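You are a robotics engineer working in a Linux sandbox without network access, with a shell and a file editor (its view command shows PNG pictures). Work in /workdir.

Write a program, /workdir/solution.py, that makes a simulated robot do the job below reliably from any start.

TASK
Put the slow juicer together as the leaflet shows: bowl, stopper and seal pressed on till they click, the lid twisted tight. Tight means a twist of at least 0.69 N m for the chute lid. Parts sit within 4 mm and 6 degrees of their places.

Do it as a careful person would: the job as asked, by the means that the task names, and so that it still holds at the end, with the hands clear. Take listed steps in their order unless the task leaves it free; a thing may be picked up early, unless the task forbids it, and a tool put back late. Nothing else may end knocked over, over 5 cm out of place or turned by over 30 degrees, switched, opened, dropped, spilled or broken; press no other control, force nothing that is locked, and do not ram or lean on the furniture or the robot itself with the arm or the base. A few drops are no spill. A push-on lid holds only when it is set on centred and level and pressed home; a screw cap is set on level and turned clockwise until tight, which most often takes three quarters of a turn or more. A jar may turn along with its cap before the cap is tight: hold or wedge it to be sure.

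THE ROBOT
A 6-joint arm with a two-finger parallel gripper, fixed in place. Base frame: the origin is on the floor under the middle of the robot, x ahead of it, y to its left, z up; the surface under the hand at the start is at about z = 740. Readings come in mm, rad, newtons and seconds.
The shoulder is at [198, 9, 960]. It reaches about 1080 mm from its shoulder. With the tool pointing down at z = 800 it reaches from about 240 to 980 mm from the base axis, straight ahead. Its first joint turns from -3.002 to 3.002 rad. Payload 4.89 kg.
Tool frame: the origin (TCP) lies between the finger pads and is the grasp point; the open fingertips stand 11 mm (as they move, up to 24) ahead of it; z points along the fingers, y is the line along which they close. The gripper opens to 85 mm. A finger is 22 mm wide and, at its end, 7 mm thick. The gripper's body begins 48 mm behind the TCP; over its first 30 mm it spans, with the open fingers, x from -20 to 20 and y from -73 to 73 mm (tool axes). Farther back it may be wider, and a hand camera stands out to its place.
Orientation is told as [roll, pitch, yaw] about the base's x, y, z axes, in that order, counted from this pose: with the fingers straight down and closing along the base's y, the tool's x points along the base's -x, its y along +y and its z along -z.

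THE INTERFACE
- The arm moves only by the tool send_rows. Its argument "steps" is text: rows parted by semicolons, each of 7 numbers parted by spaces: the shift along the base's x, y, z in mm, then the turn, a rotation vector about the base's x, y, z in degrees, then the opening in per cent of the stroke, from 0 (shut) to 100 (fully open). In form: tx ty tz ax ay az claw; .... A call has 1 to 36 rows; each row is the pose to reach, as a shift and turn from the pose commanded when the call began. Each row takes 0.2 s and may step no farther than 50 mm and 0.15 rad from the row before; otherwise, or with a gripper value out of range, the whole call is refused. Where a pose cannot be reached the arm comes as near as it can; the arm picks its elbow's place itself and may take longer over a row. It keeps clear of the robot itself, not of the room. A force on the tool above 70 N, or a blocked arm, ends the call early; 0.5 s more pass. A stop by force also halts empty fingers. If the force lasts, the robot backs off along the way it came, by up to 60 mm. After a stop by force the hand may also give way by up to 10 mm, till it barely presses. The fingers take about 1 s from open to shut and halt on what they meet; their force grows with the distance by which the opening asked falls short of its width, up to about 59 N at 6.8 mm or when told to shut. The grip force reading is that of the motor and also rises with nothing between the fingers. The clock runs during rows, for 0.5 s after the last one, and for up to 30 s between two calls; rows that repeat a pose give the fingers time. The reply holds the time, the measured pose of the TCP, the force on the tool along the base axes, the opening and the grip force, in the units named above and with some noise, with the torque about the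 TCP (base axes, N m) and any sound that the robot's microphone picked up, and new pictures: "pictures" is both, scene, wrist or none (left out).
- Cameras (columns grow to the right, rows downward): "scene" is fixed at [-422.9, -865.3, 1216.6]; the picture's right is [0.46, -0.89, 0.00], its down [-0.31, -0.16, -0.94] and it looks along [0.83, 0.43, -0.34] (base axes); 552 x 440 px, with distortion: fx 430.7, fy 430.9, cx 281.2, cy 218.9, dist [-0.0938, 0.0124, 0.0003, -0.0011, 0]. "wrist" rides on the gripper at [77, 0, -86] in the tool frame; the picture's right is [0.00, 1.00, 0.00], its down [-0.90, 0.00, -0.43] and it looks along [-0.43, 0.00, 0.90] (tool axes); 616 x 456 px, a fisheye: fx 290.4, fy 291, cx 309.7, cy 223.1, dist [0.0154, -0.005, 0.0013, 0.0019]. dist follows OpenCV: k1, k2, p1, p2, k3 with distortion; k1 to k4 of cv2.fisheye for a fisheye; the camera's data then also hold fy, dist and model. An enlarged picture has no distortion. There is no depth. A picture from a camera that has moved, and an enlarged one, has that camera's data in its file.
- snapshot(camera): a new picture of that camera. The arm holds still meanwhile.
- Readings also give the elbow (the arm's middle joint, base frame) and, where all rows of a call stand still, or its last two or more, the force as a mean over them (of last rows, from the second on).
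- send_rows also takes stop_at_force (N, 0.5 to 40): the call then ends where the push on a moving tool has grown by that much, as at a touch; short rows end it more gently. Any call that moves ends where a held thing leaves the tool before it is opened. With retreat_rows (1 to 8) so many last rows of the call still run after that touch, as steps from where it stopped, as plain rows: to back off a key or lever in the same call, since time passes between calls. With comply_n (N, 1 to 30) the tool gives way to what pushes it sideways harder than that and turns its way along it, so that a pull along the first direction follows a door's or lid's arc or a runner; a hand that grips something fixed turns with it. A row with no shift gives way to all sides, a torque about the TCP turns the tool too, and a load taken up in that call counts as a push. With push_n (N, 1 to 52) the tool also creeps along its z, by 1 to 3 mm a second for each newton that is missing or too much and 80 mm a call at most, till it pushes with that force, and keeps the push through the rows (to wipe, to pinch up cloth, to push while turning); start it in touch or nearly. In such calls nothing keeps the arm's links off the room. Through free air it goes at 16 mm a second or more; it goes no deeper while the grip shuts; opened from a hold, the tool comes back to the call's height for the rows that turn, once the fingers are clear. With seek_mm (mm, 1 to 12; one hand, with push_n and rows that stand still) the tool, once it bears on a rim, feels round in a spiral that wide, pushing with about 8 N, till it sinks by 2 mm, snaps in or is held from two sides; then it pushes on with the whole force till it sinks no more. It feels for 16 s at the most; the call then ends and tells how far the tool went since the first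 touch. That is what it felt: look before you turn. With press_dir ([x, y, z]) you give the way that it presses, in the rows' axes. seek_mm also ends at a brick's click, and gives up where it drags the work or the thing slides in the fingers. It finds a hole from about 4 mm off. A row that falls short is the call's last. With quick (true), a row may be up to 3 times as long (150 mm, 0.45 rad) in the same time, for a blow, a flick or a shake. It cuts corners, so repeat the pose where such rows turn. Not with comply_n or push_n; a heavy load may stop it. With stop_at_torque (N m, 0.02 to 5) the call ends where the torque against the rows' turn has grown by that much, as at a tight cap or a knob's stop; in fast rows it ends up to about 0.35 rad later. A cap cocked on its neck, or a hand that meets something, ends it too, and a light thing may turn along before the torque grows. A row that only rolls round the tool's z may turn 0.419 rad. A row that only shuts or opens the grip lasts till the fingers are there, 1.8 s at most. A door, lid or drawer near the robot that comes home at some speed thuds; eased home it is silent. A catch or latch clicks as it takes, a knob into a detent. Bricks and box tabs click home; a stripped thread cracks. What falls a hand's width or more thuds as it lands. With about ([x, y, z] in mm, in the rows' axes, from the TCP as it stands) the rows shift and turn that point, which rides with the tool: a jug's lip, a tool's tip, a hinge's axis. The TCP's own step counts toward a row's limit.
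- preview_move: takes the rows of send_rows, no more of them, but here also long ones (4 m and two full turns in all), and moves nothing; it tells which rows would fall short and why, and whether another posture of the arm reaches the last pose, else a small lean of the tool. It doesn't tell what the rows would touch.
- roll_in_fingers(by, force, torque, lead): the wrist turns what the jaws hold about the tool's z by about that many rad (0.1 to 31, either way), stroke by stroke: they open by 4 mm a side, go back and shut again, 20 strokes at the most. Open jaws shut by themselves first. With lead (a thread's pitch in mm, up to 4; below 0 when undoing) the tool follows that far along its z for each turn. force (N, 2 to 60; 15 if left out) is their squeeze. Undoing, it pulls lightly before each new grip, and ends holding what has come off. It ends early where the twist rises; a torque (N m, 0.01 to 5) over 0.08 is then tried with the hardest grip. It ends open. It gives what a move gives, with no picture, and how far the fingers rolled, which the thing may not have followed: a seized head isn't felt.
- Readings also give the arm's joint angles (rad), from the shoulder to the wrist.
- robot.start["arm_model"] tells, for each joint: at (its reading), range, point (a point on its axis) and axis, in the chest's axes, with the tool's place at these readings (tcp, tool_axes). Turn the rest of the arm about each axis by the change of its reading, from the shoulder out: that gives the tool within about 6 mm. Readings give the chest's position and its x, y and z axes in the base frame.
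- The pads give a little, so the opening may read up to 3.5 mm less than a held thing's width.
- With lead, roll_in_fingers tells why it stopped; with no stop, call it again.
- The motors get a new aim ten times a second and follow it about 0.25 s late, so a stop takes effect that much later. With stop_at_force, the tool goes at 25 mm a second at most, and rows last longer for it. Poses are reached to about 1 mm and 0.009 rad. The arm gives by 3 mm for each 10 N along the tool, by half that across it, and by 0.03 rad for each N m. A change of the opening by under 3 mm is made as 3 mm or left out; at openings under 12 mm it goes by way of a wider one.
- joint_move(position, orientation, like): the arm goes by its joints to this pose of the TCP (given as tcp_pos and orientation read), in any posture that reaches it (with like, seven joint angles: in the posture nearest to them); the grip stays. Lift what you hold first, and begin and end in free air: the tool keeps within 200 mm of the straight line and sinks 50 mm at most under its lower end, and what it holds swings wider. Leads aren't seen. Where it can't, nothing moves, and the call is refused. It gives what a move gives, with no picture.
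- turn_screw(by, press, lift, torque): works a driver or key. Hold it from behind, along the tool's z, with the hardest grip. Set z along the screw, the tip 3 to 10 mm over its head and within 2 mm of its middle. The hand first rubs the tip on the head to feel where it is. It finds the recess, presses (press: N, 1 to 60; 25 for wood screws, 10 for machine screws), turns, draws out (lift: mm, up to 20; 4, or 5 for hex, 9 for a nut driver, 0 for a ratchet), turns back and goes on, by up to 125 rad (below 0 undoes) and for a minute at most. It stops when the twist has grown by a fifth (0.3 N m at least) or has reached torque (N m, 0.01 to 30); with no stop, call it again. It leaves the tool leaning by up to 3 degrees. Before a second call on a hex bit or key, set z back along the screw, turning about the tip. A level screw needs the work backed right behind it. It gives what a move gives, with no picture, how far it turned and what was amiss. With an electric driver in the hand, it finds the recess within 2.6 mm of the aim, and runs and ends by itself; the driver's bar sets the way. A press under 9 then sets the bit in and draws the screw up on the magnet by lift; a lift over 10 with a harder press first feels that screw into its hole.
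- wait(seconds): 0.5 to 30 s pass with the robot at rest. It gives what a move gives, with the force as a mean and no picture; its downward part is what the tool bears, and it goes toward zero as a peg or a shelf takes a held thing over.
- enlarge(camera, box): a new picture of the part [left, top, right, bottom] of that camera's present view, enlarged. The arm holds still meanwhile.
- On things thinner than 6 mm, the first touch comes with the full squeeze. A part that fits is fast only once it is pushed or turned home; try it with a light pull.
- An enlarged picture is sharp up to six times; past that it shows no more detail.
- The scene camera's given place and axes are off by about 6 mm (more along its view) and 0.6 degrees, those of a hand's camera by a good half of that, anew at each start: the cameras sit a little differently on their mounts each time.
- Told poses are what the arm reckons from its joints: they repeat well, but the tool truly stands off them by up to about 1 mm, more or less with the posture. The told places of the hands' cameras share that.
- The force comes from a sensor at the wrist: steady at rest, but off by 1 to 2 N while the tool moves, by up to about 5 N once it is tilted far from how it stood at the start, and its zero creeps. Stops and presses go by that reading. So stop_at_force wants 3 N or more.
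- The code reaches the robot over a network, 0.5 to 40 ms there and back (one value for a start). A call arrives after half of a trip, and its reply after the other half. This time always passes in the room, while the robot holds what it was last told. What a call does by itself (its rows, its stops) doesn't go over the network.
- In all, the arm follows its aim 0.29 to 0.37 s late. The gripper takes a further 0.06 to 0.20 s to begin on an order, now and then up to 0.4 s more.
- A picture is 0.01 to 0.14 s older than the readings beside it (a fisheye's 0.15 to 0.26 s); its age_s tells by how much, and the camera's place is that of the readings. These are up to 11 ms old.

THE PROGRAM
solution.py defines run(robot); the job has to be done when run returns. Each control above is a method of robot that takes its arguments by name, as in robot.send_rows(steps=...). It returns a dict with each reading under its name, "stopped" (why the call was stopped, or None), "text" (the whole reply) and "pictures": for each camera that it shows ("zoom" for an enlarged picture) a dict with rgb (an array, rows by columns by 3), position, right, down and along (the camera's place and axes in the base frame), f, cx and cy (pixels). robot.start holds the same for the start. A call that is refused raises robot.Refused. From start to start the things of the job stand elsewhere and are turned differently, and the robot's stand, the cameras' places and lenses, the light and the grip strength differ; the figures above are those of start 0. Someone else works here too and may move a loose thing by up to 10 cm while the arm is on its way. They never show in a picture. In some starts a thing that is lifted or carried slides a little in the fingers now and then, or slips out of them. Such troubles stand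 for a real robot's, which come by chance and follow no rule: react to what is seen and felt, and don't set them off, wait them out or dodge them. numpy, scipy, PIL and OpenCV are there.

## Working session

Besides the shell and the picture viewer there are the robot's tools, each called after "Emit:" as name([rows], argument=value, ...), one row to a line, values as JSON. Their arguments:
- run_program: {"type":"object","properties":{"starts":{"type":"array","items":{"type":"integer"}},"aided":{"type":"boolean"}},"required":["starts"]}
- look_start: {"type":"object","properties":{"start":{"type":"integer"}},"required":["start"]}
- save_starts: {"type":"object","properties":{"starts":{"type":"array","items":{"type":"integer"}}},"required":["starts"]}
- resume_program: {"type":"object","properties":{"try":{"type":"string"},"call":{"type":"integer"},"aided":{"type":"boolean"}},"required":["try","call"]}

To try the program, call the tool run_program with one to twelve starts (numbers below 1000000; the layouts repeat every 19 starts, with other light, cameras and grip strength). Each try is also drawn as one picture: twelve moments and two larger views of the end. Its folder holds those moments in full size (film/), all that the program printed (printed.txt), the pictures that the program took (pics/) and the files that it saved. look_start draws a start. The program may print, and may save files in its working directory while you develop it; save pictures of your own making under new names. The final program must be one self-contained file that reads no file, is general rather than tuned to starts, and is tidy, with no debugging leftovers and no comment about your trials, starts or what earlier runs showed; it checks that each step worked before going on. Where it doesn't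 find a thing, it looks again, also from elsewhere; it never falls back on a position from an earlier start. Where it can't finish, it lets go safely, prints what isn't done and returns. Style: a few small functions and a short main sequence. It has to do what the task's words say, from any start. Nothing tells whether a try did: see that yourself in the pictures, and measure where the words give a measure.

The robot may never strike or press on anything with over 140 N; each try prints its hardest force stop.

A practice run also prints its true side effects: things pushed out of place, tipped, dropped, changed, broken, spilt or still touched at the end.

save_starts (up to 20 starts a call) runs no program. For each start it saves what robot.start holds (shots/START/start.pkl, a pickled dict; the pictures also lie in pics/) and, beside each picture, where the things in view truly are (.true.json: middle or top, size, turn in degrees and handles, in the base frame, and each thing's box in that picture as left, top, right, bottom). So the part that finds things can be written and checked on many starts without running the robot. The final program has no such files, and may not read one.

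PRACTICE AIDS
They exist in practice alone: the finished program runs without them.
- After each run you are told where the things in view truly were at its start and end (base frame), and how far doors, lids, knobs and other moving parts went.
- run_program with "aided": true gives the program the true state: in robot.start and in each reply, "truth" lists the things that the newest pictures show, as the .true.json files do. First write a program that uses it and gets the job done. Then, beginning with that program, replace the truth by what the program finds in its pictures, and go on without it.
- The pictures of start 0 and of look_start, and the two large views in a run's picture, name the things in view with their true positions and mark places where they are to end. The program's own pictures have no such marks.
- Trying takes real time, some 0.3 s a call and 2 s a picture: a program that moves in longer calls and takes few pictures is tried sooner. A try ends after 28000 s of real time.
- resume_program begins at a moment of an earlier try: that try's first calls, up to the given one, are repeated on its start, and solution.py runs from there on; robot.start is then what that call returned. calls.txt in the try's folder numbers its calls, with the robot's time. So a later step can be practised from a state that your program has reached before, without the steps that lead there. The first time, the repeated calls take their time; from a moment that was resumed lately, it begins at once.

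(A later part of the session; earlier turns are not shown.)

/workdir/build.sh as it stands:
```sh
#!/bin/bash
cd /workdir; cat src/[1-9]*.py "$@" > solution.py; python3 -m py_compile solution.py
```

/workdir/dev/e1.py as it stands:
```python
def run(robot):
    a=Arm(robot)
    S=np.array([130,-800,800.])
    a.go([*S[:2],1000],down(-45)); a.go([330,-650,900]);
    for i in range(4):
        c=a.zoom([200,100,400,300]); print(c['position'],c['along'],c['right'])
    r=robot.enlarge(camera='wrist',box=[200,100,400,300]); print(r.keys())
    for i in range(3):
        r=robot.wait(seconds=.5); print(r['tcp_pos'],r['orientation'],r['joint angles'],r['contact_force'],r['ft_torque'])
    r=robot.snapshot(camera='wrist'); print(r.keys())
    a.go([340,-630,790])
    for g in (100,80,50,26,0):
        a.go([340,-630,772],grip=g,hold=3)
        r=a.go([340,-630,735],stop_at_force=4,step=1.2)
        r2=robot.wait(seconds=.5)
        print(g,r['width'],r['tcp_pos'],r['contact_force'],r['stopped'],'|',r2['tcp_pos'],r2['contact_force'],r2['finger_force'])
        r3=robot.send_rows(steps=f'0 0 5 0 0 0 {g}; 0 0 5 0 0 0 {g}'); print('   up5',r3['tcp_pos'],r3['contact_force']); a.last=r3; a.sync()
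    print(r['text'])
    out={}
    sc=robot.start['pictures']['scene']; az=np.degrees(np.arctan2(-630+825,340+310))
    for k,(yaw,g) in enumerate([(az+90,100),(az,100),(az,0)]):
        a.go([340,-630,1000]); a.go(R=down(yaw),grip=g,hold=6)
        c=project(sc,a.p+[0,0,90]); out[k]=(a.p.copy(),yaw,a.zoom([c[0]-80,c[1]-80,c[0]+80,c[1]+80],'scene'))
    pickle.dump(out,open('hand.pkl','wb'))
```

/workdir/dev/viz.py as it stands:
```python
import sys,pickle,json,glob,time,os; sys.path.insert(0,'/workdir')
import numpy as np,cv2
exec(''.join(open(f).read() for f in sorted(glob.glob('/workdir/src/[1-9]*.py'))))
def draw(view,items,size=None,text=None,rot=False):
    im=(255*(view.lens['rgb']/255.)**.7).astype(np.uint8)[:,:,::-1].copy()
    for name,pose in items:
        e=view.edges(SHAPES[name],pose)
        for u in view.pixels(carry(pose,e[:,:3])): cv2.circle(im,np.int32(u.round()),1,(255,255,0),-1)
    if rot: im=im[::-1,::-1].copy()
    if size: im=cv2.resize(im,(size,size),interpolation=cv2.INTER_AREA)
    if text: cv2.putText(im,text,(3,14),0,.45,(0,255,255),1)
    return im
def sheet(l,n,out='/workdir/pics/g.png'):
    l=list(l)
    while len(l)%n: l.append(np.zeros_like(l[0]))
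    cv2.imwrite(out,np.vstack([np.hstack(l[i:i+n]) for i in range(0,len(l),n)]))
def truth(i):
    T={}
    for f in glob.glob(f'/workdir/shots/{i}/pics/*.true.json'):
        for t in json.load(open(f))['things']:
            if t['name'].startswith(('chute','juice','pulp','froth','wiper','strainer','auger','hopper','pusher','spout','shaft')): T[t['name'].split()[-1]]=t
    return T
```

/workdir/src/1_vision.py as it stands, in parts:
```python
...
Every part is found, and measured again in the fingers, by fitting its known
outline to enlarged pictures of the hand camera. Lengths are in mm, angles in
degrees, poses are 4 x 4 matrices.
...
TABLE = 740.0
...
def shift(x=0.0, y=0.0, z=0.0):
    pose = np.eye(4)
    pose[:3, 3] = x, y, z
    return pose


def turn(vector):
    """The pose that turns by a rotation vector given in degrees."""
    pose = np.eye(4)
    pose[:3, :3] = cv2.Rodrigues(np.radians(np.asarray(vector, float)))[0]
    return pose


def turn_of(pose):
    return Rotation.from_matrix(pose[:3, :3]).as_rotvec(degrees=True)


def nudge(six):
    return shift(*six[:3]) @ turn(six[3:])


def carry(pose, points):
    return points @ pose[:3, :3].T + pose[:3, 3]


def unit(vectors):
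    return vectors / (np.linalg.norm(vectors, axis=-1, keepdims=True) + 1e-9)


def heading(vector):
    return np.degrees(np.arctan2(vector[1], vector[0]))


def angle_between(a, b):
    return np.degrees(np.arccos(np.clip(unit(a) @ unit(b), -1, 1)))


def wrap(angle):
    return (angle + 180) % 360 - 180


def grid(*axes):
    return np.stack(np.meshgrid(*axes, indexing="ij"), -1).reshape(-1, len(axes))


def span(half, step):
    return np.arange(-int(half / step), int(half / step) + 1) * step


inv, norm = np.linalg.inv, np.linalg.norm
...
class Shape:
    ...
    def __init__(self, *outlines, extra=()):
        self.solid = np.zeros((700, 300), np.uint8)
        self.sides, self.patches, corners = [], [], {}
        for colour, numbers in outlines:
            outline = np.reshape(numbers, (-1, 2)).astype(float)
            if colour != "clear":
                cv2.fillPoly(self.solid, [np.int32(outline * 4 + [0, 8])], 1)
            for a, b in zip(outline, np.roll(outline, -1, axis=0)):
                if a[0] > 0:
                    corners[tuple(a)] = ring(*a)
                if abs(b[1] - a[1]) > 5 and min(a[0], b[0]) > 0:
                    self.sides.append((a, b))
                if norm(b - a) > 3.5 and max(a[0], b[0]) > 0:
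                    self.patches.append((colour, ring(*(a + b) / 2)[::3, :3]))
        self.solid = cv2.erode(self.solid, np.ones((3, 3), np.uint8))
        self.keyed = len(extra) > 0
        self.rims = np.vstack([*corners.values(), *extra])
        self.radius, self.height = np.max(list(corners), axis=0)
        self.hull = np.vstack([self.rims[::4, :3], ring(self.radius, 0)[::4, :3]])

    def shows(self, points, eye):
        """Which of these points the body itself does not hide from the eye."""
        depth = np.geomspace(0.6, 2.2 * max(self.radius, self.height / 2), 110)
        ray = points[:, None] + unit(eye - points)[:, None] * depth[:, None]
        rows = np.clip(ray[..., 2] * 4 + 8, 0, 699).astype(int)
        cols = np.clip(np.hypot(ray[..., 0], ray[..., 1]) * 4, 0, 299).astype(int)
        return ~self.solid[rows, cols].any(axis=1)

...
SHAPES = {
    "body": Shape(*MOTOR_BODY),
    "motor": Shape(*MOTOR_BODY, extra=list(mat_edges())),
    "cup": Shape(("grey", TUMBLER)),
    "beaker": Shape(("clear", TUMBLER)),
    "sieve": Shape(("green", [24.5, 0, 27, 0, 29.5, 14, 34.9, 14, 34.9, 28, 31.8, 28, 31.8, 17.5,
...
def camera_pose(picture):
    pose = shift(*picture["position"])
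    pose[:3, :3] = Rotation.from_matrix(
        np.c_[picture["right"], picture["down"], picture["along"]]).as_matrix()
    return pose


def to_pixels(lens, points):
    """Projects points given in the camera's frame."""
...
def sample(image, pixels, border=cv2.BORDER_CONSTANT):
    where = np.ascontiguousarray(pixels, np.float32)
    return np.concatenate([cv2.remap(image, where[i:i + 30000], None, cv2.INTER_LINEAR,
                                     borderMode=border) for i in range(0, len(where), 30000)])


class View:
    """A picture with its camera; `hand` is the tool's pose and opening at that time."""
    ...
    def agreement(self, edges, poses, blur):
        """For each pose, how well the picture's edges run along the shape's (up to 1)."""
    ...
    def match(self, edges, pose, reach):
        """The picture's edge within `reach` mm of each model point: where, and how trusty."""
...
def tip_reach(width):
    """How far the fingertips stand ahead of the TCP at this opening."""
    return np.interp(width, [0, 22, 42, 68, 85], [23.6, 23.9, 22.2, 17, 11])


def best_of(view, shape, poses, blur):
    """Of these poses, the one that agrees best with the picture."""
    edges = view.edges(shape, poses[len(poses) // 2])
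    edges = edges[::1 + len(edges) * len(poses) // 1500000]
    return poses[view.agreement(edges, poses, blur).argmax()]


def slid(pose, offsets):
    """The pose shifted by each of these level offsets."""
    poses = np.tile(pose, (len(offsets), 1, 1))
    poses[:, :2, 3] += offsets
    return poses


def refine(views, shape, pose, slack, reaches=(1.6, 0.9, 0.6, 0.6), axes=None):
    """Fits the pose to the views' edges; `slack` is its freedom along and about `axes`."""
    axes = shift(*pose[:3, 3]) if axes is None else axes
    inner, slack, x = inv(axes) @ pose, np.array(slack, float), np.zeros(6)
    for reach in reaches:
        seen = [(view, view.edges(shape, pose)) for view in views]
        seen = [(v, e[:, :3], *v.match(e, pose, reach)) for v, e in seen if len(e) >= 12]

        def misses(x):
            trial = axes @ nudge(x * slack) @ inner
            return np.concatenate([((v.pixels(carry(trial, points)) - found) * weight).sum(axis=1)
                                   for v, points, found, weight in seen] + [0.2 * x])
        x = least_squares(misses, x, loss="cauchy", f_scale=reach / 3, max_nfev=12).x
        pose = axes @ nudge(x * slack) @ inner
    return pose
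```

```bash
cd /workdir; python3 - <<'E'
s=open('src/1_vision.py').read()
i=s.index('def refine(')
s=s[:i]+'''def fit_edges(views, shape, model, size, reaches):
    """Fits model(x), which gives the shape's pose for each view, to the views' edges."""
    x = np.zeros(size)
    for reach in reaches:
        seen = []
        for i, (view, pose) in enumerate(zip(views, model(x))):
            edges = view.edges(shape, pose)
            if len(edges) >= 12:
                seen.append((i, edges[:, :3], *view.match(edges, pose, reach)))

        def misses(x):
            poses = model(x)
            return np.concatenate([((views[i].pixels(carry(poses[i], points)) - found) * weight).sum(1)
                                   for i, points, found, weight in seen] + [0.2 * x])
        x = least_squares(misses, x, loss="cauchy", f_scale=reach / 3, max_nfev=12).x
    return x


def refine(views, shape, pose, slack, axes=None):
    """The pose fitted closely; `slack` is its freedom along and about `axes`."""
    axes = shift(*pose[:3, 3]) if axes is None else axes
    inner = inv(axes) @ pose

    def model(x):
        return [axes @ nudge(x * slack) @ inner] * len(views)
    return model(fit_edges(views, shape, model, 6, (1.6, 0.9, 0.6, 0.6)))[0]
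'''
s=s.replace("self.sides, self.patches, corners = [], [], {}","self.walls, self.sides, self.patches, corners = [], [], [], {}")
s=s.replace("""                if a[0] > 0:
                    corners""","""                self.walls.append((a, b))
                if a[0] > 0:
                    corners""")
s=s.replace('''    def shows(self, points, eye):
        """Which of these points the body''','''    def distance(self, points):
        """How far these points, given in the shape's frame, are from its surface."""
        a, b = np.transpose(self.walls, (1, 0, 2))
        offset = np.c_[np.hypot(points[:, 0], points[:, 1]), points[:, 2]][:, None] - a
        share = np.clip((offset * (b - a)).sum(-1) / ((b - a) ** 2).sum(-1), 0, 1)
        return norm(offset - share[..., None] * (b - a), axis=-1).min(axis=1)

    def shows(self, points, eye):
        """Which of these points the body''')
open('src/1_vision.py','w').write(s)
E
cat > src/2_arm.py <<'E'


# ------------------------------------------------------- the arm and the room

DOWN = turn(180 * Y)
SHOULDER = np.array([60.0, 0.0, 960.0])
UPPER_ARM, FOREARM, WRIST_SIDE, WRIST_LINK, WRIST_TO_TCP = 425, 392, 134, 100, 242
STROKE = 85.0


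def arm_posture(tools):
    """For tool poses: whether the arm gets there, its last joint's angle, balls round its links."""
    ahead, along = -tools[:, :3, 0], tools[:, :3, 2]
    wrist = tools[:, :3, 3] - WRIST_TO_TCP * along
    out = wrist - SHOULDER
    radius = np.hypot(out[:, 0], out[:, 1])
    swing = np.arctan2(out[:, 1], out[:, 0]) - np.arcsin(np.minimum(1, WRIST_SIDE / radius))
    side = np.c_[-np.sin(swing), np.cos(swing), 0 * swing]
    link = unit(np.cross(along, side))
    knuckle = wrist - WRIST_LINK * link
    chord = knuckle - WRIST_SIDE * side - SHOULDER
    length = norm(chord, axis=1, keepdims=True)
    cosine = np.clip((UPPER_ARM ** 2 + length ** 2 - FOREARM ** 2) / (2 * UPPER_ARM * length), -1, 1)
    elbow = SHOULDER + UPPER_ARM * (cosine * chord + np.sqrt(1 - cosine ** 2) * np.cross(chord, side)) / length
    roll = np.degrees(np.arctan2((np.cross(link, ahead) * along).sum(1), (link * ahead).sum(1)))
    reached = ((length[:, 0] < UPPER_ARM + FOREARM - 14) & (length[:, 0] > 230) & (radius > 290)
               & (np.abs((along * side).sum(1)) < 0.9) & (np.abs(roll) < 167))
    links = [(SHOULDER + 138 * side, elbow + 138 * side, 7, 62), (elbow + 138 * side, elbow, 3, 65),
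             (elbow, SHOULDER + chord, 9, 46), (SHOULDER + chord - 20 * side, knuckle, 4, 48),
             (knuckle - 20 * link, wrist, 4, 48), (wrist - 20 * along, wrist + 130 * along, 7, 42)]
    balls = [np.c_[a + (b - a) * t, np.full(len(tools), r)]
             for a, b, count, r in links for t in np.linspace(0, 1, count)]
    return reached, roll, np.stack(balls, axis=1)


def hand_balls(width):
    """Balls (x, y, z, radius) round the gripper and its camera, in the tool's frame."""
    tip, half = tip_reach(width), width / 2
    balls = [(82, 0, -95, 21), (55, 0, -110, 12), (-46, 0, -92, 20), (-46, 0, -112, 20), (0, 0, -70, 22)]
    for s in (1, -1):
        balls += [(x, s * (half + 3.5), tip - back, 3.6) for x in (-7.5, 0, 7.5) for back in (3.6, 11, 20, 30)]
        balls += [(0, s * (half + 14), tip - 48, 16), (0, s * (half / 2 + 36), tip / 2 - 56, 17),
                  (0, s * 55, -70, 18), (0, s * 25, -70, 22)]
    return np.array(balls, float)


class Room:
    """Where the juicer and the parts were last seen, and how much space that leaves."""

    def __init__(self):
        self.motor = None
        self.parts = {}

    def gap(self, points, skip=()):
        """Distance from each point to the nearest thing."""
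        gap = points[:, 2] - TABLE
        if self.motor is None:
            return gap - 170
        x, y, z = carry(inv(self.motor), points).T
        walls = np.minimum(x + 385, 470 - y)
        leaflet = np.max([0.88 * (240 - y) + 0.47 * z, z - 268, -113 - x, x - 313], axis=0)
        clutter = np.maximum(540 - x, z - 340)
        mat = np.max([np.abs(x) - 143, np.abs(y) - 60, z - 10], axis=0)
        gap = np.min([gap, walls, leaflet, clutter, mat], axis=0)
        things = [("body", self.motor), ("pusher", self.motor @ shift(z=72))]
        things += [(name, pose) for name, pose in self.parts.items() if name not in skip]
        if "bowl" in self.parts and "bowl" not in skip:
            things += [("seal", self.parts["bowl"] @ shift(x, 0, 12)) for x in (-80, 76)]
        for name, pose in things:
            shape, local = SHAPES[name], carry(inv(pose), points)
            near = norm(local - shape.height / 2 * Z, axis=1) < gap + shape.radius + shape.height / 2
            gap[near] = np.minimum(gap[near], shape.distance(local[near]))
        return gap

    def clearance(self, tools, balls, skip=()):
        """For tool poses, the least space round arm and hand; very low where out of reach."""
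        reached, _, links = arm_posture(tools)
        centres = balls[:, :3] @ tools[:, :3, :3].transpose(0, 2, 1) + tools[:, None, :3, 3]
        hand = np.dstack([centres, np.tile(balls[:, 3], (len(tools), 1))])
        every = np.concatenate([hand, links], axis=1)[reached]
        space = np.full(len(tools), -1000.0)
        if reached.any():
            gaps = self.gap(every[..., :3].reshape(-1, 3), skip).reshape(every.shape[:2])
            space[reached] = (gaps - every[..., 3]).min(axis=1)
        return space


def lean_and_yaw(tool):
    """The tool's lean (a level rotation vector) and its yaw, counted on as the last joint turns."""
    along = tool[:3, 2]
    lean = unit(np.cross(-Z, along)) * angle_between(-Z, along)
    yaw = heading(-(turn(-lean) @ tool)[:3, 0])
    about = heading(tool[:3, 3] - SHOULDER) - 12 - arm_posture(tool[None])[1][0]
    return np.r_[lean[:2], about + wrap(yaw - about)]


def route(stations, step):
    """Poses about `step` mm apart through the stations, eased at each of them."""
    keys, poses = [np.r_[pose[:3, 3], lean_and_yaw(pose)] for pose in stations], []
    for a, b in zip(keys, keys[1:]):
        count = max(norm(b[:3] - a[:3]), 6 * norm(b[3:] - a[3:])) / step
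        for t in np.linspace(0, 1, int(1.4 * count) + 2)[1:]:
            key = a + (b - a) * (t - 0.4 * np.sin(2 * np.pi * t) / (2 * np.pi))
            poses.append(shift(*key[:3]) @ turn([*key[3:5], 0]) @ turn(key[5] * Z) @ DOWN)
    return np.array(poses)


def drawn_in(tool):
    """The pose itself or, if it is too far off, the nearest one toward the arm's base."""
    inward = unit((SHOULDER - tool[:3, 3]) * [1, 1, 0])
    tries = slid(tool, np.arange(0, 300, 10)[:, None] * inward[:2])
    return tries[arm_posture(tries)[0].argmax()]


class Hand:
    """Moves the tool, works the fingers and takes pictures."""

    def __init__(self, robot, room):
        self.robot, self.room = robot, room
        self.read(robot.start)
        self.opening = STROKE
        self.lens = robot.start["pictures"]["wrist"]
        self.mount = inv(self.pose) @ camera_pose(self.lens)
        self.correction = np.eye(4)
        self.load = None

    def read(self, reply):
        self.reply, self.width = reply, reply["width"]
        self.pose = shift(*reply["tcp_pos"])
        self.pose[:3, :3] = Rotation.from_euler("xyz", reply["orientation"]).as_matrix() @ DOWN[:3, :3]
        return reply

    def follow(self, poses, **options):
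        """Runs through the poses; tells whether it got to the end without a stop."""
        for first in range(0, len(poses), 36):
            rows = [[*(pose[:3, 3] - self.pose[:3, 3]), *turn_of(pose @ inv(self.pose)),
                     100 * self.opening / STROKE] for pose in poses[first:first + 36]]
            text = "; ".join(" ".join(f"{value:.2f}" for value in row) for row in rows)
            if self.read(self.robot.send_rows(steps=text, **options))["stopped"]:
                return False
        return True

    def glide(self, goal, step=25, **options):
        """Goes straight to the goal."""
        poses = route([self.pose, goal], step)
        return self.follow([*poses, poses[-1]], **options)

    def settle(self, goal):
        """Goes to a goal nearby and works off what the arm falls short by."""
        for _ in range(3):
            miss = max(norm(goal[:3, 3] - self.pose[:3, 3]), norm(turn_of(goal @ inv(self.pose))))
            if miss < 0.25 or not self.glide(goal, 15):
                break

    def fingers(self, opening):
        self.opening = float(np.clip(opening, 0, STROKE))
        self.follow([self.pose] * 3)

    def balls(self):
        balls = hand_balls(self.width)
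        if self.load:
            points = carry(self.load.pose, SHAPES[self.load.name].hull)
            balls = np.vstack([balls, np.c_[points, np.full(len(points), 3)]])
        return balls

    def plan(self, goal):
        """Stations of the lowest way to the goal that keeps clear of everything."""
        ways, balls = [[self.pose, goal]], self.balls()
        for height in np.arange(max(min(self.pose[2, 3], goal[2, 3]), TABLE + 120), 1300, 35):
            up, over = (drawn_in(shift(z=max(0, height - end[2, 3])) @ end) for end in (self.pose, goal))
            ways.append([self.pose, up, over, goal])
        rated = []
        for way in ways:
            poses = route(way, 25)
            space = self.room.clearance(np.array([self.pose, *poses]), balls)
            away = [norm(poses[:, :2, 3] - end[:2, 3], axis=1) for end in (self.pose, goal)]
            wanted = np.min([25 + 0 * away[0], space[0] - 3 + away[0] / 4, space[-1] - 3 + away[1] / 4], axis=0)
            lowest = (poses[:, 2, :3] @ balls[:, :3].T - balls[:, 3]).min(axis=1) + poses[:, 2, 3]
            low = lowest - TABLE - np.minimum(105, 2 * np.minimum(*away) - 20)
            rated.append(min((space[1:] - wanted).min(), low.min()))
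            if rated[-1] >= 0:
                break
        return ways[int(np.argmax(rated))]

    def travel(self, goal):
        """Goes to the goal round whatever is in the way."""
        poses = route(self.plan(goal), 30 if self.load else 42)
        return self.follow([*poses, poses[-1]])

    def picture(self, points):
        """An enlarged picture that holds these points."""
        pixels = to_pixels(self.lens, carry(inv(self.pose @ self.mount), points))
        size = np.array(self.lens["rgb"].shape[1::-1])
        low = np.clip(pixels.min(axis=0) - 4, 0, size - 40)
        high = np.clip(pixels.max(axis=0) + 4, low + 39, size - 1)
        picture = self.robot.enlarge(camera="wrist", box=[int(v) for v in (*low, *high)])["pictures"]["zoom"]
        return View(picture, self.correction, (camera_pose(picture) @ inv(self.mount), self.width))

    def look(self, centre, radius, distance, yaw=None, pitch=5):
        """Goes where the camera has a free view of this spot, and pictures it."""
        yaw = heading(centre - SHOULDER) if yaw is None else yaw
        choices = grid(span(180, 20), np.arange(-45, 16, 10), [1, 1.2, 1.45, 1.8])
        sight = turn(-10 * Y)[:3, 2] * distance
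        tools = np.array([shift(*centre) @ turn((yaw + a) * Z) @ turn(b * Y) @ DOWN
                          @ shift(*-(self.mount[:3, 3] + c * sight)) for a, b, c in choices])
        eyes = (tools @ self.mount)[:, :3, 3]
        rays = centre + unit(eyes - centre)[:, None] * np.linspace(100, distance, 8)[:, None]
        free = self.room.gap(rays.reshape(-1, 3)).reshape(len(tools), -1).min(axis=1)
        space = self.room.clearance(tools, self.balls())
        cost = (np.abs(choices[:, 0]) / 8 + np.abs(choices[:, 1] - pitch) + 50 * choices[:, 2]
                + 10 * np.maximum(0, 30 - space) + 2 * np.maximum(0, 30 - free))
        self.travel(tools[cost.argmin()])
        across = (self.pose @ self.mount)[:3, :2]
        return self.picture(centre + radius * np.vstack([across.T, -across.T]))
E
cat > src/3_find.py <<'E'


# ---------------------------------------------------------- finding the juicer

def spot_motor(picture):
    """Roughly where the red motor with its dark top stands in the scene camera's picture."""
    view = View(picture)
    r, g, b = np.moveaxis(view.tone ** 2 + 2, 2, 0)
    spots = grid(span(1100, 8), span(1100, 8), [TABLE])
    right, ahead = view.pose[:3, 0], unit(view.pose[:3, 2] * [1, 1, 0])

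    def share(mask, offsets):
        return sample(mask.astype(np.float32), view.pixels(spots[:, None] + offsets)).mean(axis=1)
    red = share(r > 2.3 * g, [s * right + z * Z - 25 * ahead for s in (-40, 0, 40) for z in (35, 60, 85)])
    dark = share(r < 1.4 * b, [s * right + 114 * Z for s in (-35, 35)])
    likely = spots[np.argsort(-red - dark / 2)[:150]]
    return best_of(view, SHAPES["body"], slid(shift(z=TABLE), likely[:, :2]), 3)


def fit_motor(view, rough):
    """The motor's pose in a view from above: x toward the juice side, y away from its lettering."""
    body = best_of(view, SHAPES["body"], slid(rough, grid(span(90, 3), span(90, 3))), 2)
    turns = np.array([body @ turn(a * Z) for a in np.arange(0, 180, 1.0)])
    scores = [view.agreement(view.edges(SHAPES["motor"], pose), pose[None], 1.5)[0] for pose in turns]
    pose = refine([view], SHAPES["motor"], turns[np.argmax(scores)], [5, 5, 0, 0, 0, 3])
    lettering = grid(np.r_[-110:-80, 80:100], np.r_[-54:-45], [8])

    def brightness(pose):
        return np.percentile(sample(view.tone, view.pixels(carry(pose, lettering))[None]), 90)
    return max(pose, pose @ turn(180 * Z), key=brightness)


def calibrate(hand, pose):
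    """Views the motor from all round, to fit both its pose and the camera's seat on the hand."""
    facing = heading(pose[:3, 1])
    views = [hand.look(carry(pose, 60 * Z), 125, 260, facing + yaw, pitch)
             for yaw, pitch in ((0, -25), (80, 5), (150, 5), (0, 5), (-80, -15), (-140, 5))]
    seat_slack, pose_slack = np.array([3, 3, 3, 0.5, 0.5, 0.5]), np.array([3, 3, 0.03, 0, 0, 2])

    def model(x):
        seat, moved = inv(nudge(x[:6] * seat_slack)), pose @ nudge(x[6:] * pose_slack)
        return [view.pose @ seat @ inv(view.pose) @ moved for view in views]
    x = fit_edges(views, SHAPES["motor"], model, 12, (8, 5, 3, 2, 1.2, 0.8, 0.8))
    hand.correction = hand.correction @ nudge(x[:6] * seat_slack)
    return pose @ nudge(x[6:] * pose_slack)
E
cat > dev/e2.py <<'E'

def run(robot):
    import pickle,time
    room=Room(); hand=Hand(robot,room); pics=[]
    orig=hand.picture
    def picture(points):
        v=orig(points); pics.append((v.lens,v.hand)); return v
    hand.picture=picture
    rough=spot_motor(robot.start['pictures']['scene'])
    v=hand.look(carry(rough,60*Z),170,380)
    room.motor=fit_motor(v,rough); print(room.motor[:3,3].round(1),heading(room.motor[:3,0]).round(2))
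    room.motor=calibrate(hand,room.motor); print(room.motor[:3,3].round(1),heading(room.motor[:3,0]).round(2),hand.correction[:3,3].round(2),turn_of(hand.correction).round(2), hand.mount[:3,3].round(1))
    for x,y in [(-260,-140),(-260,160),(0,170),(260,130),(260,-140),(0,-170)]:
        hand.look(carry(room.motor,np.array([x,y,30])),200,430)
    pickle.dump((room.motor,hand.correction,pics),open('survey.pkl','wb'))
E
./build.sh dev/e2.py
```

```text
(no output)
```

Emit:
run_program(starts=[2])

```text
start 2: the program ran to its end; ended at 51 s after 26 calls; force stops 0; side effects: none; picture: runs/011_start2/film.png
truly, at the start (base frame, mm): juice beaker middle [171.0, -641.0, 775.0], turned 93.0 degrees; pulp cup middle [539.0, -252.0, 775.0], turned -158.0 degrees; froth sieve middle [266.0, -562.0, 754.0], turned -54.0 degrees; wiper frame middle [268.0, -738.0, 770.0], turned -13.0 degrees; strainer basket middle [437.0, -795.0, 776.0], turned -38.0 degrees; auger middle [476.0, -358.0, 770.0], turned -97.0 degrees; hopper middle [659.0, -614.0, 762.0], turned 95.0 degrees; pusher middle [580.0, -710.0, 785.0], turned 63.0 degrees; juicer bowl middle [703.0, -339.0, 766.0], turned -59.0 degrees; spout stopper middle [317.0, -442.0, 754.0], turned 47.0 degrees; shaft seal middle [393.0, -411.0, 747.0], turned -3.0 degrees; chute lid middle [891.0, -522.0, 789.0], turned -10.0 degrees; juicer motor middle [502.0, -544.0, 821.0], turned -135.0 degrees
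truly, at the end (base frame, mm): juice beaker middle [171.0, -641.0, 775.0], turned 93.0 degrees; pulp cup middle [539.0, -252.0, 775.0], turned -158.0 degrees; froth sieve middle [266.0, -562.0, 754.0], turned -54.0 degrees; wiper frame middle [268.0, -738.0, 770.0], turned -13.0 degrees; strainer basket middle [437.0, -795.0, 776.0], turned -38.0 degrees; auger middle [476.0, -358.0, 770.0], turned -97.0 degrees; hopper middle [659.0, -614.0, 762.0], turned 95.0 degrees; pusher middle [580.0, -710.0, 785.0], turned 63.0 degrees; juicer bowl middle [703.0, -339.0, 766.0], turned -59.0 degrees; spout stopper middle [317.0, -442.0, 754.0], turned 47.0 degrees; shaft seal middle [393.0, -411.0, 747.0], turned -3.0 degrees; chute lid middle [891.0, -522.0, 789.0], turned -10.0 degrees; juicer motor middle [502.0, -544.0, 821.0], turned -135.0 degrees
[ 500.5 -545.2  740. ] -134.57
[ 501.3 -545.5  740. ] -135.29 [ 0.8   0.39 -1.27] [0.09 0.04 0.16] [ 77.3  -0.1 -86. ]
```

Emit:
run_program(starts=[0,1,3,5,9,10,11,13,14,16,17,18])

```text
start 0: the program ran to its end; ended at 54 s after 26 calls; force stops 0; side effects: none; picture: runs/012_start0/film.png
truly, at the start (base frame, mm): 
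truly, at the end (base frame, mm): 
[ 397.3 -509.5  740. ] -135.07
[ 395.6 -509.   741.5] -133.99 [-3.57 -0.14 -2.33] [ 0.05  0.73 -0.74] [ 77.6  -0.6 -85.7]

start 1: the program ran to its end; ended at 53 s after 26 calls; force stops 0; side effects: none; picture: runs/012_start1/film.png
truly, at the start (base frame, mm): 
truly, at the end (base frame, mm): 
[ 531.6 -439.3  740. ] -135.1
[ 536.4 -437.8  738.6] -134.72 [ 1.45  0.55 -1.75] [ 0.02  0.66 -0.3 ] [ 77.3   0.5 -86. ]

start 3: the program ran to its end; ended at 54 s after 26 calls; force stops 0; side effects: none; picture: runs/012_start3/film.png
truly, at the start (base frame, mm): juice beaker middle [603.0, -381.0, 775.0], turned -5.0 degrees; pulp cup middle [652.0, 267.0, 775.0], turned 43.0 degrees; froth sieve middle [619.0, -221.0, 754.0], turned -64.0 degrees; wiper frame middle [727.0, -362.0, 770.0], turned -71.0 degrees; strainer basket middle [897.0, -278.0, 776.0], turned 11.0 degrees; auger middle [664.0, 54.0, 770.0], turned 154.0 degrees; hopper middle [947.0, -28.0, 762.0], turned 163.0 degrees; pusher middle [942.0, -172.0, 785.0], turned 78.0 degrees; juicer bowl middle [832.0, 220.0, 766.0], turned 16.0 degrees; spout stopper middle [690.0, -128.0, 754.0], turned 97.0 degrees; shaft seal middle [576.0, 82.0, 747.0], turned -102.0 degrees; chute lid middle [1038.0, 241.0, 789.0], turned 171.0 degrees
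truly, at the end (base frame, mm): juice beaker middle [603.0, -381.0, 775.0], turned -5.0 degrees; pulp cup middle [652.0, 267.0, 775.0], turned 43.0 degrees; froth sieve middle [619.0, -221.0, 754.0], turned -64.0 degrees; wiper frame middle [727.0, -362.0, 770.0], turned -71.0 degrees; strainer basket middle [897.0, -278.0, 776.0], turned 11.0 degrees; auger middle [664.0, 54.0, 770.0], turned 154.0 degrees; hopper middle [947.0, -28.0, 762.0], turned 163.0 degrees; pusher middle [942.0, -172.0, 785.0], turned 78.0 degrees; juicer bowl middle [832.0, 220.0, 766.0], turned 16.0 degrees; spout stopper middle [690.0, -128.0, 754.0], turned 97.0 degrees; shaft seal middle [576.0, 82.0, 747.0], turned -102.0 degrees; chute lid middle [1038.0, 241.0, 789.0], turned 171.0 degrees; juicer motor middle [790.0, -30.0, 821.0], turned -90.0 degrees
[790.1 -33.2 740. ] -90.07
[790.2 -29.  740. ] -90.2 [ 3.42 -2.86  4.42] [-0.1   0.29  0.17] [ 76.2   0.5 -86.2]

start 5: the program ran to its end; ended at 51 s after 26 calls; force stops 0; side effects: none; picture: runs/012_start5/film.png
truly, at the start (base frame, mm): juice beaker middle [276.0, -543.0, 775.0], turned 11.0 degrees; pulp cup middle [630.0, -194.0, 775.0], turned 101.0 degrees; froth sieve middle [322.0, -407.0, 754.0], turned 113.0 degrees; wiper frame middle [346.0, -697.0, 770.0], turned -63.0 degrees; strainer basket middle [503.0, -737.0, 776.0], turned 161.0 degrees; auger middle [553.0, -267.0, 770.0], turned -20.0 degrees; hopper middle [727.0, -509.0, 762.0], turned -111.0 degrees; pusher middle [656.0, -606.0, 785.0], turned -39.0 degrees; juicer bowl middle [775.0, -292.0, 766.0], turned -57.0 degrees; spout stopper middle [415.0, -575.0, 754.0], turned 15.0 degrees; shaft seal middle [480.0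, -423.0, 747.0], turned 146.0 degrees; chute lid middle [940.0, -544.0, 789.0], turned 156.0 degrees; juicer motor middle [573.0, -474.0, 821.0], turned -135.0 degrees
truly, at the end (base frame, mm): juice beaker middle [276.0, -543.0, 775.0], turned 11.0 degrees; pulp cup middle [630.0, -194.0, 775.0], turned 101.0 degrees; froth sieve middle [322.0, -407.0, 754.0], turned 113.0 degrees; wiper frame middle [346.0, -697.0, 770.0], turned -63.0 degrees; strainer basket middle [503.0, -737.0, 776.0], turned 161.0 degrees; auger middle [553.0, -267.0, 770.0], turned -20.0 degrees; hopper middle [727.0, -509.0, 762.0], turned -111.0 degrees; pusher middle [656.0, -606.0, 785.0], turned -39.0 degrees; juicer bowl middle [775.0, -292.0, 766.0], turned -57.0 degrees; spout stopper middle [415.0, -575.0, 754.0], turned 15.0 degrees; shaft seal middle [480.0, -423.0, 747.0], turned 146.0 degrees; chute lid middle [940.0, -544.0, 789.0], turned 156.0 degrees; juicer motor middle [573.0, -474.0, 821.0], turned -135.0 degrees
[ 571.8 -475.   740. ] -135.14
[ 572.4 -474.1  740. ] -134.91 [-0.19 -0.36  2.08] [-0.05  0.29 -0.29] [ 76.7  -0.5 -86.1]

start 9: the program ran to its end; ended at 23 s after 26 calls; force stops 0; side effects: none; picture: runs/012_start9/film.png
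truly, at the start (base frame, mm): juice beaker middle [19.0, -614.0, 775.0], turned 82.0 degrees; pulp cup middle [419.0, -179.0, 775.0], turned 123.0 degrees; froth sieve middle [93.0, -512.0, 754.0], turned -150.0 degrees; wiper frame middle [192.0, -651.0, 770.0], turned -60.0 degrees; strainer basket middle [268.0, -786.0, 776.0], turned -142.0 degrees; auger middle [311.0, -368.0, 770.0], turned 75.0 degrees; hopper middle [452.0, -580.0, 762.0], turned -94.0 degrees; pusher middle [316.0, -689.0, 785.0], turned 28.0 degrees; juicer bowl middle [573.0, -295.0, 766.0], turned -37.0 degrees; spout stopper middle [172.0, -487.0, 754.0], turned 40.0 degrees; shaft seal middle [324.0, -262.0, 747.0], turned 24.0 degrees; chute lid middle [733.0, -565.0, 789.0], turned 40.0 degrees; filter lid middle [-74.0, -944.0, 929.0], turned -135.0 degrees; scrap tray middle [42.0, -827.0, 752.0], turned -135.0 degrees; juicer motor middle [361.0, -474.0, 821.0], turned -135.0 degrees; grit sieve middle [-74.0, -944.0, 906.0], turned -135.0 degrees
truly, at the end (base frame, mm): juice beaker middle [19.0, -614.0, 775.0], turned 82.0 degrees; pulp cup middle [419.0, -179.0, 775.0], turned 123.0 degrees; froth sieve middle [93.0, -512.0, 754.0], turned -150.0 degrees; wiper frame middle [192.0, -651.0, 770.0], turned -60.0 degrees; strainer basket middle [268.0, -786.0, 776.0], turned -142.0 degrees; auger middle [311.0, -368.0, 770.0], turned 75.0 degrees; hopper middle [452.0, -580.0, 762.0], turned -94.0 degrees; pusher middle [316.0, -689.0, 785.0], turned 28.0 degrees; juicer bowl middle [573.0, -295.0, 766.0], turned -37.0 degrees; spout stopper middle [172.0, -487.0, 754.0], turned 40.0 degrees; shaft seal middle [324.0, -262.0, 747.0], turned 24.0 degrees; chute lid middle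 [733.0, -565.0, 789.0], turned 40.0 degrees
[ 430.2 -543.8  740. ] 132.79
[ 421.6 -545.6  740. ] 137.49 [-37.41 -23.71  -5.6 ] [-2.63  4.43 -0.55] [ 77.2  -0.3 -85.9]

start 10: the program ran to its end; ended at 54 s after 26 calls; force stops 0; side effects: none; picture: runs/012_start10/film.png
truly, at the start (base frame, mm): 
truly, at the end (base frame, mm): 
[ 466.5 -439.2  740. ] -135.19
[ 466.2 -439.3  740. ] -135.05 [ 0.93 -1.89 -0.52] [-0.29 -0.2  -0.15] [ 77.5  -0.6 -86.1]

start 11: the program ran to its end; ended at 58 s after 27 calls; force stops 0; side effects: none; picture: runs/012_start11/film.png
truly, at the start (base frame, mm): 
truly, at the end (base frame, mm): 
[ 537.2 -365.5  740. ] -134.86
[ 537.7 -367.1  738. ] -135.24 [ 0.18 -0.97  4.12] [ 0.05 -0.33  0.12] [ 76.5   0.4 -86.2]

start 13: the program ran to its end; ended at 54 s after 26 calls; force stops 0; side effects: none; picture: runs/012_start13/film.png
truly, at the start (base frame, mm): 
truly, at the end (base frame, mm): 
[ 602.1 -510.   740. ] -134.72
[ 607.6 -508.1  740. ] -134.9 [ 3.24  0.62 -0.45] [-0.15  0.6  -0.25] [ 77.5   0.4 -86.1]

start 14: the program ran to its end; ended at 28 s after 26 calls; force stops 0; side effects: none; picture: runs/012_start14/film.png
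truly, at the start (base frame, mm): 
truly, at the end (base frame, mm): 
[ 562.2 -542.   740. ] 110.31
[ 575.9 -534.4  740. ] 111.14 [  8.66 -19.44   9.16] [-2.87 -0.03 -0.43] [ 77.1   0.8 -85.9]

start 16: the program ran to its end; ended at 52 s after 26 calls; force stops 0; side effects: none; picture: runs/012_start16/film.png
truly, at the start (base frame, mm): 
truly, at the end (base frame, mm): 
[ 569.1 -543.9  740. ] -135.07
[ 571.9 -544.2  740. ] -135.04 [ 1.58  1.43 -1.39] [-0.12  0.01 -0.06] [ 77.4   0.2 -86.4]

start 17: the program ran to its end; ended at 51 s after 26 calls; force stops 0; side effects: none; picture: runs/012_start17/film.png
truly, at the start (base frame, mm): juice beaker middle [112.0, -499.0, 775.0], turned 69.0 degrees; pulp cup middle [476.0, -154.0, 775.0], turned 159.0 degrees; froth sieve middle [251.0, -483.0, 754.0], turned -133.0 degrees; wiper frame middle [221.0, -659.0, 770.0], turned -1.0 degrees; strainer basket middle [320.0, -783.0, 776.0], turned -71.0 degrees; auger middle [379.0, -324.0, 770.0], turned -164.0 degrees; hopper middle [581.0, -551.0, 762.0], turned -151.0 degrees; pusher middle [481.0, -612.0, 785.0], turned -1.0 degrees; juicer bowl middle [620.0, -271.0, 766.0], turned 126.0 degrees; spout stopper middle [339.0, -425.0, 754.0], turned 63.0 degrees; shaft seal middle [416.0, -692.0, 747.0], turned -69.0 degrees; chute lid middle [757.0, -446.0, 789.0], turned 95.0 degrees; juicer motor middle [431.0, -474.0, 821.0], turned -135.0 degrees
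truly, at the end (base frame, mm): juice beaker middle [112.0, -499.0, 775.0], turned 69.0 degrees; pulp cup middle [476.0, -154.0, 775.0], turned 159.0 degrees; froth sieve middle [251.0, -483.0, 754.0], turned -133.0 degrees; wiper frame middle [221.0, -659.0, 770.0], turned -1.0 degrees; strainer basket middle [320.0, -783.0, 776.0], turned -71.0 degrees; auger middle [379.0, -324.0, 770.0], turned -164.0 degrees; hopper middle [581.0, -551.0, 762.0], turned -151.0 degrees; pusher middle [481.0, -612.0, 785.0], turned -1.0 degrees; juicer bowl middle [620.0, -271.0, 766.0], turned 126.0 degrees; spout stopper middle [339.0, -425.0, 754.0], turned 63.0 degrees; shaft seal middle [416.0, -692.0, 747.0], turned -69.0 degrees; chute lid middle [757.0, -446.0, 789.0], turned 95.0 degrees; juicer motor middle [431.0, -474.0, 821.0], turned -135.0 degrees
[ 546.  -522.9  740. ] -133.68
[ 546.6 -524.   740. ] -133.33 [ 0.1  -3.82 -2.1 ] [-1.12  0.13 -0.66] [ 77.7  -0.2 -85.4]

start 18: the program ran to its end; ended at 55 s after 26 calls; force stops 0; side effects: none; picture: runs/012_start18/film.png
truly, at the start (base frame, mm): juice beaker middle [297.0, -403.0, 775.0], turned 15.0 degrees; pulp cup middle [538.0, -115.0, 775.0], turned -54.0 degrees; froth sieve middle [112.0, -529.0, 754.0], turned -31.0 degrees; wiper frame middle [260.0, -579.0, 770.0], turned -18.0 degrees; strainer basket middle [407.0, -690.0, 776.0], turned -34.0 degrees; auger middle [492.0, -220.0, 770.0], turned -70.0 degrees; hopper middle [674.0, -429.0, 762.0], turned -119.0 degrees; pusher middle [520.0, -587.0, 785.0], turned -136.0 degrees; juicer bowl middle [693.0, -212.0, 766.0], turned -49.0 degrees; spout stopper middle [356.0, -277.0, 754.0], turned 18.0 degrees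; shaft seal middle [447.0, -155.0, 747.0], turned 144.0 degrees; chute lid middle [855.0, -376.0, 789.0], turned 157.0 degrees; filter lid middle [67.0, -873.0, 929.0], turned -135.0 degrees; grit sieve middle [67.0, -873.0, 906.0], turned -135.0 degrees; new cartridge middle [67.0, -873.0, 850.0], turned -135.0 degrees
truly, at the end (base frame, mm): juice beaker middle [297.0, -403.0, 775.0], turned 15.0 degrees; pulp cup middle [538.0, -115.0, 775.0], turned -54.0 degrees; froth sieve middle [112.0, -529.0, 754.0], turned -31.0 degrees; wiper frame middle [260.0, -579.0, 770.0], turned -18.0 degrees; strainer basket middle [407.0, -690.0, 776.0], turned -34.0 degrees; auger middle [492.0, -220.0, 770.0], turned -70.0 degrees; hopper middle [674.0, -429.0, 762.0], turned -119.0 degrees; pusher middle [520.0, -587.0, 785.0], turned -136.0 degrees; juicer bowl middle [693.0, -212.0, 766.0], turned -49.0 degrees; spout stopper middle [356.0, -277.0, 754.0], turned 18.0 degrees; shaft seal middle [447.0, -155.0, 747.0], turned 144.0 degrees; chute lid middle [855.0, -376.0, 789.0], turned 157.0 degrees; juicer motor middle [502.0, -403.0, 821.0], turned -135.0 degrees
[ 503.4 -402.3  740. ] -135.18
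[ 502.1 -403.1  740. ] -134.28 [-4.02 -0.57  3.24] [-0.14  0.73 -0.68] [ 77.3  -0.7 -86.1]
```

```bash
cd /workdir; cat > /tmp/t.py <<'E'
exec(open('/workdir/dev/viz.py').read())
l=[]
for i in (9,14,17):
    M,C,pics=pickle.load(open(f'runs/012_start{i}/survey.pkl','rb'))
    v=View(pics[0][0],np.eye(4),pics[0][1]); l.append(draw(v,[('motor',M)],480))
for i,k in ((0,1),(0,2),(5,1),(5,5),(18,4)):
    M,C,pics=pickle.load(open(f'runs/012_start{i}/survey.pkl','rb'))
    v=View(pics[k][0],C,pics[k][1]); l.append(draw(v,[('motor',M)],480))
sheet(l,4)
E
python3 /tmp/t.py
```

```text
(no output)
```

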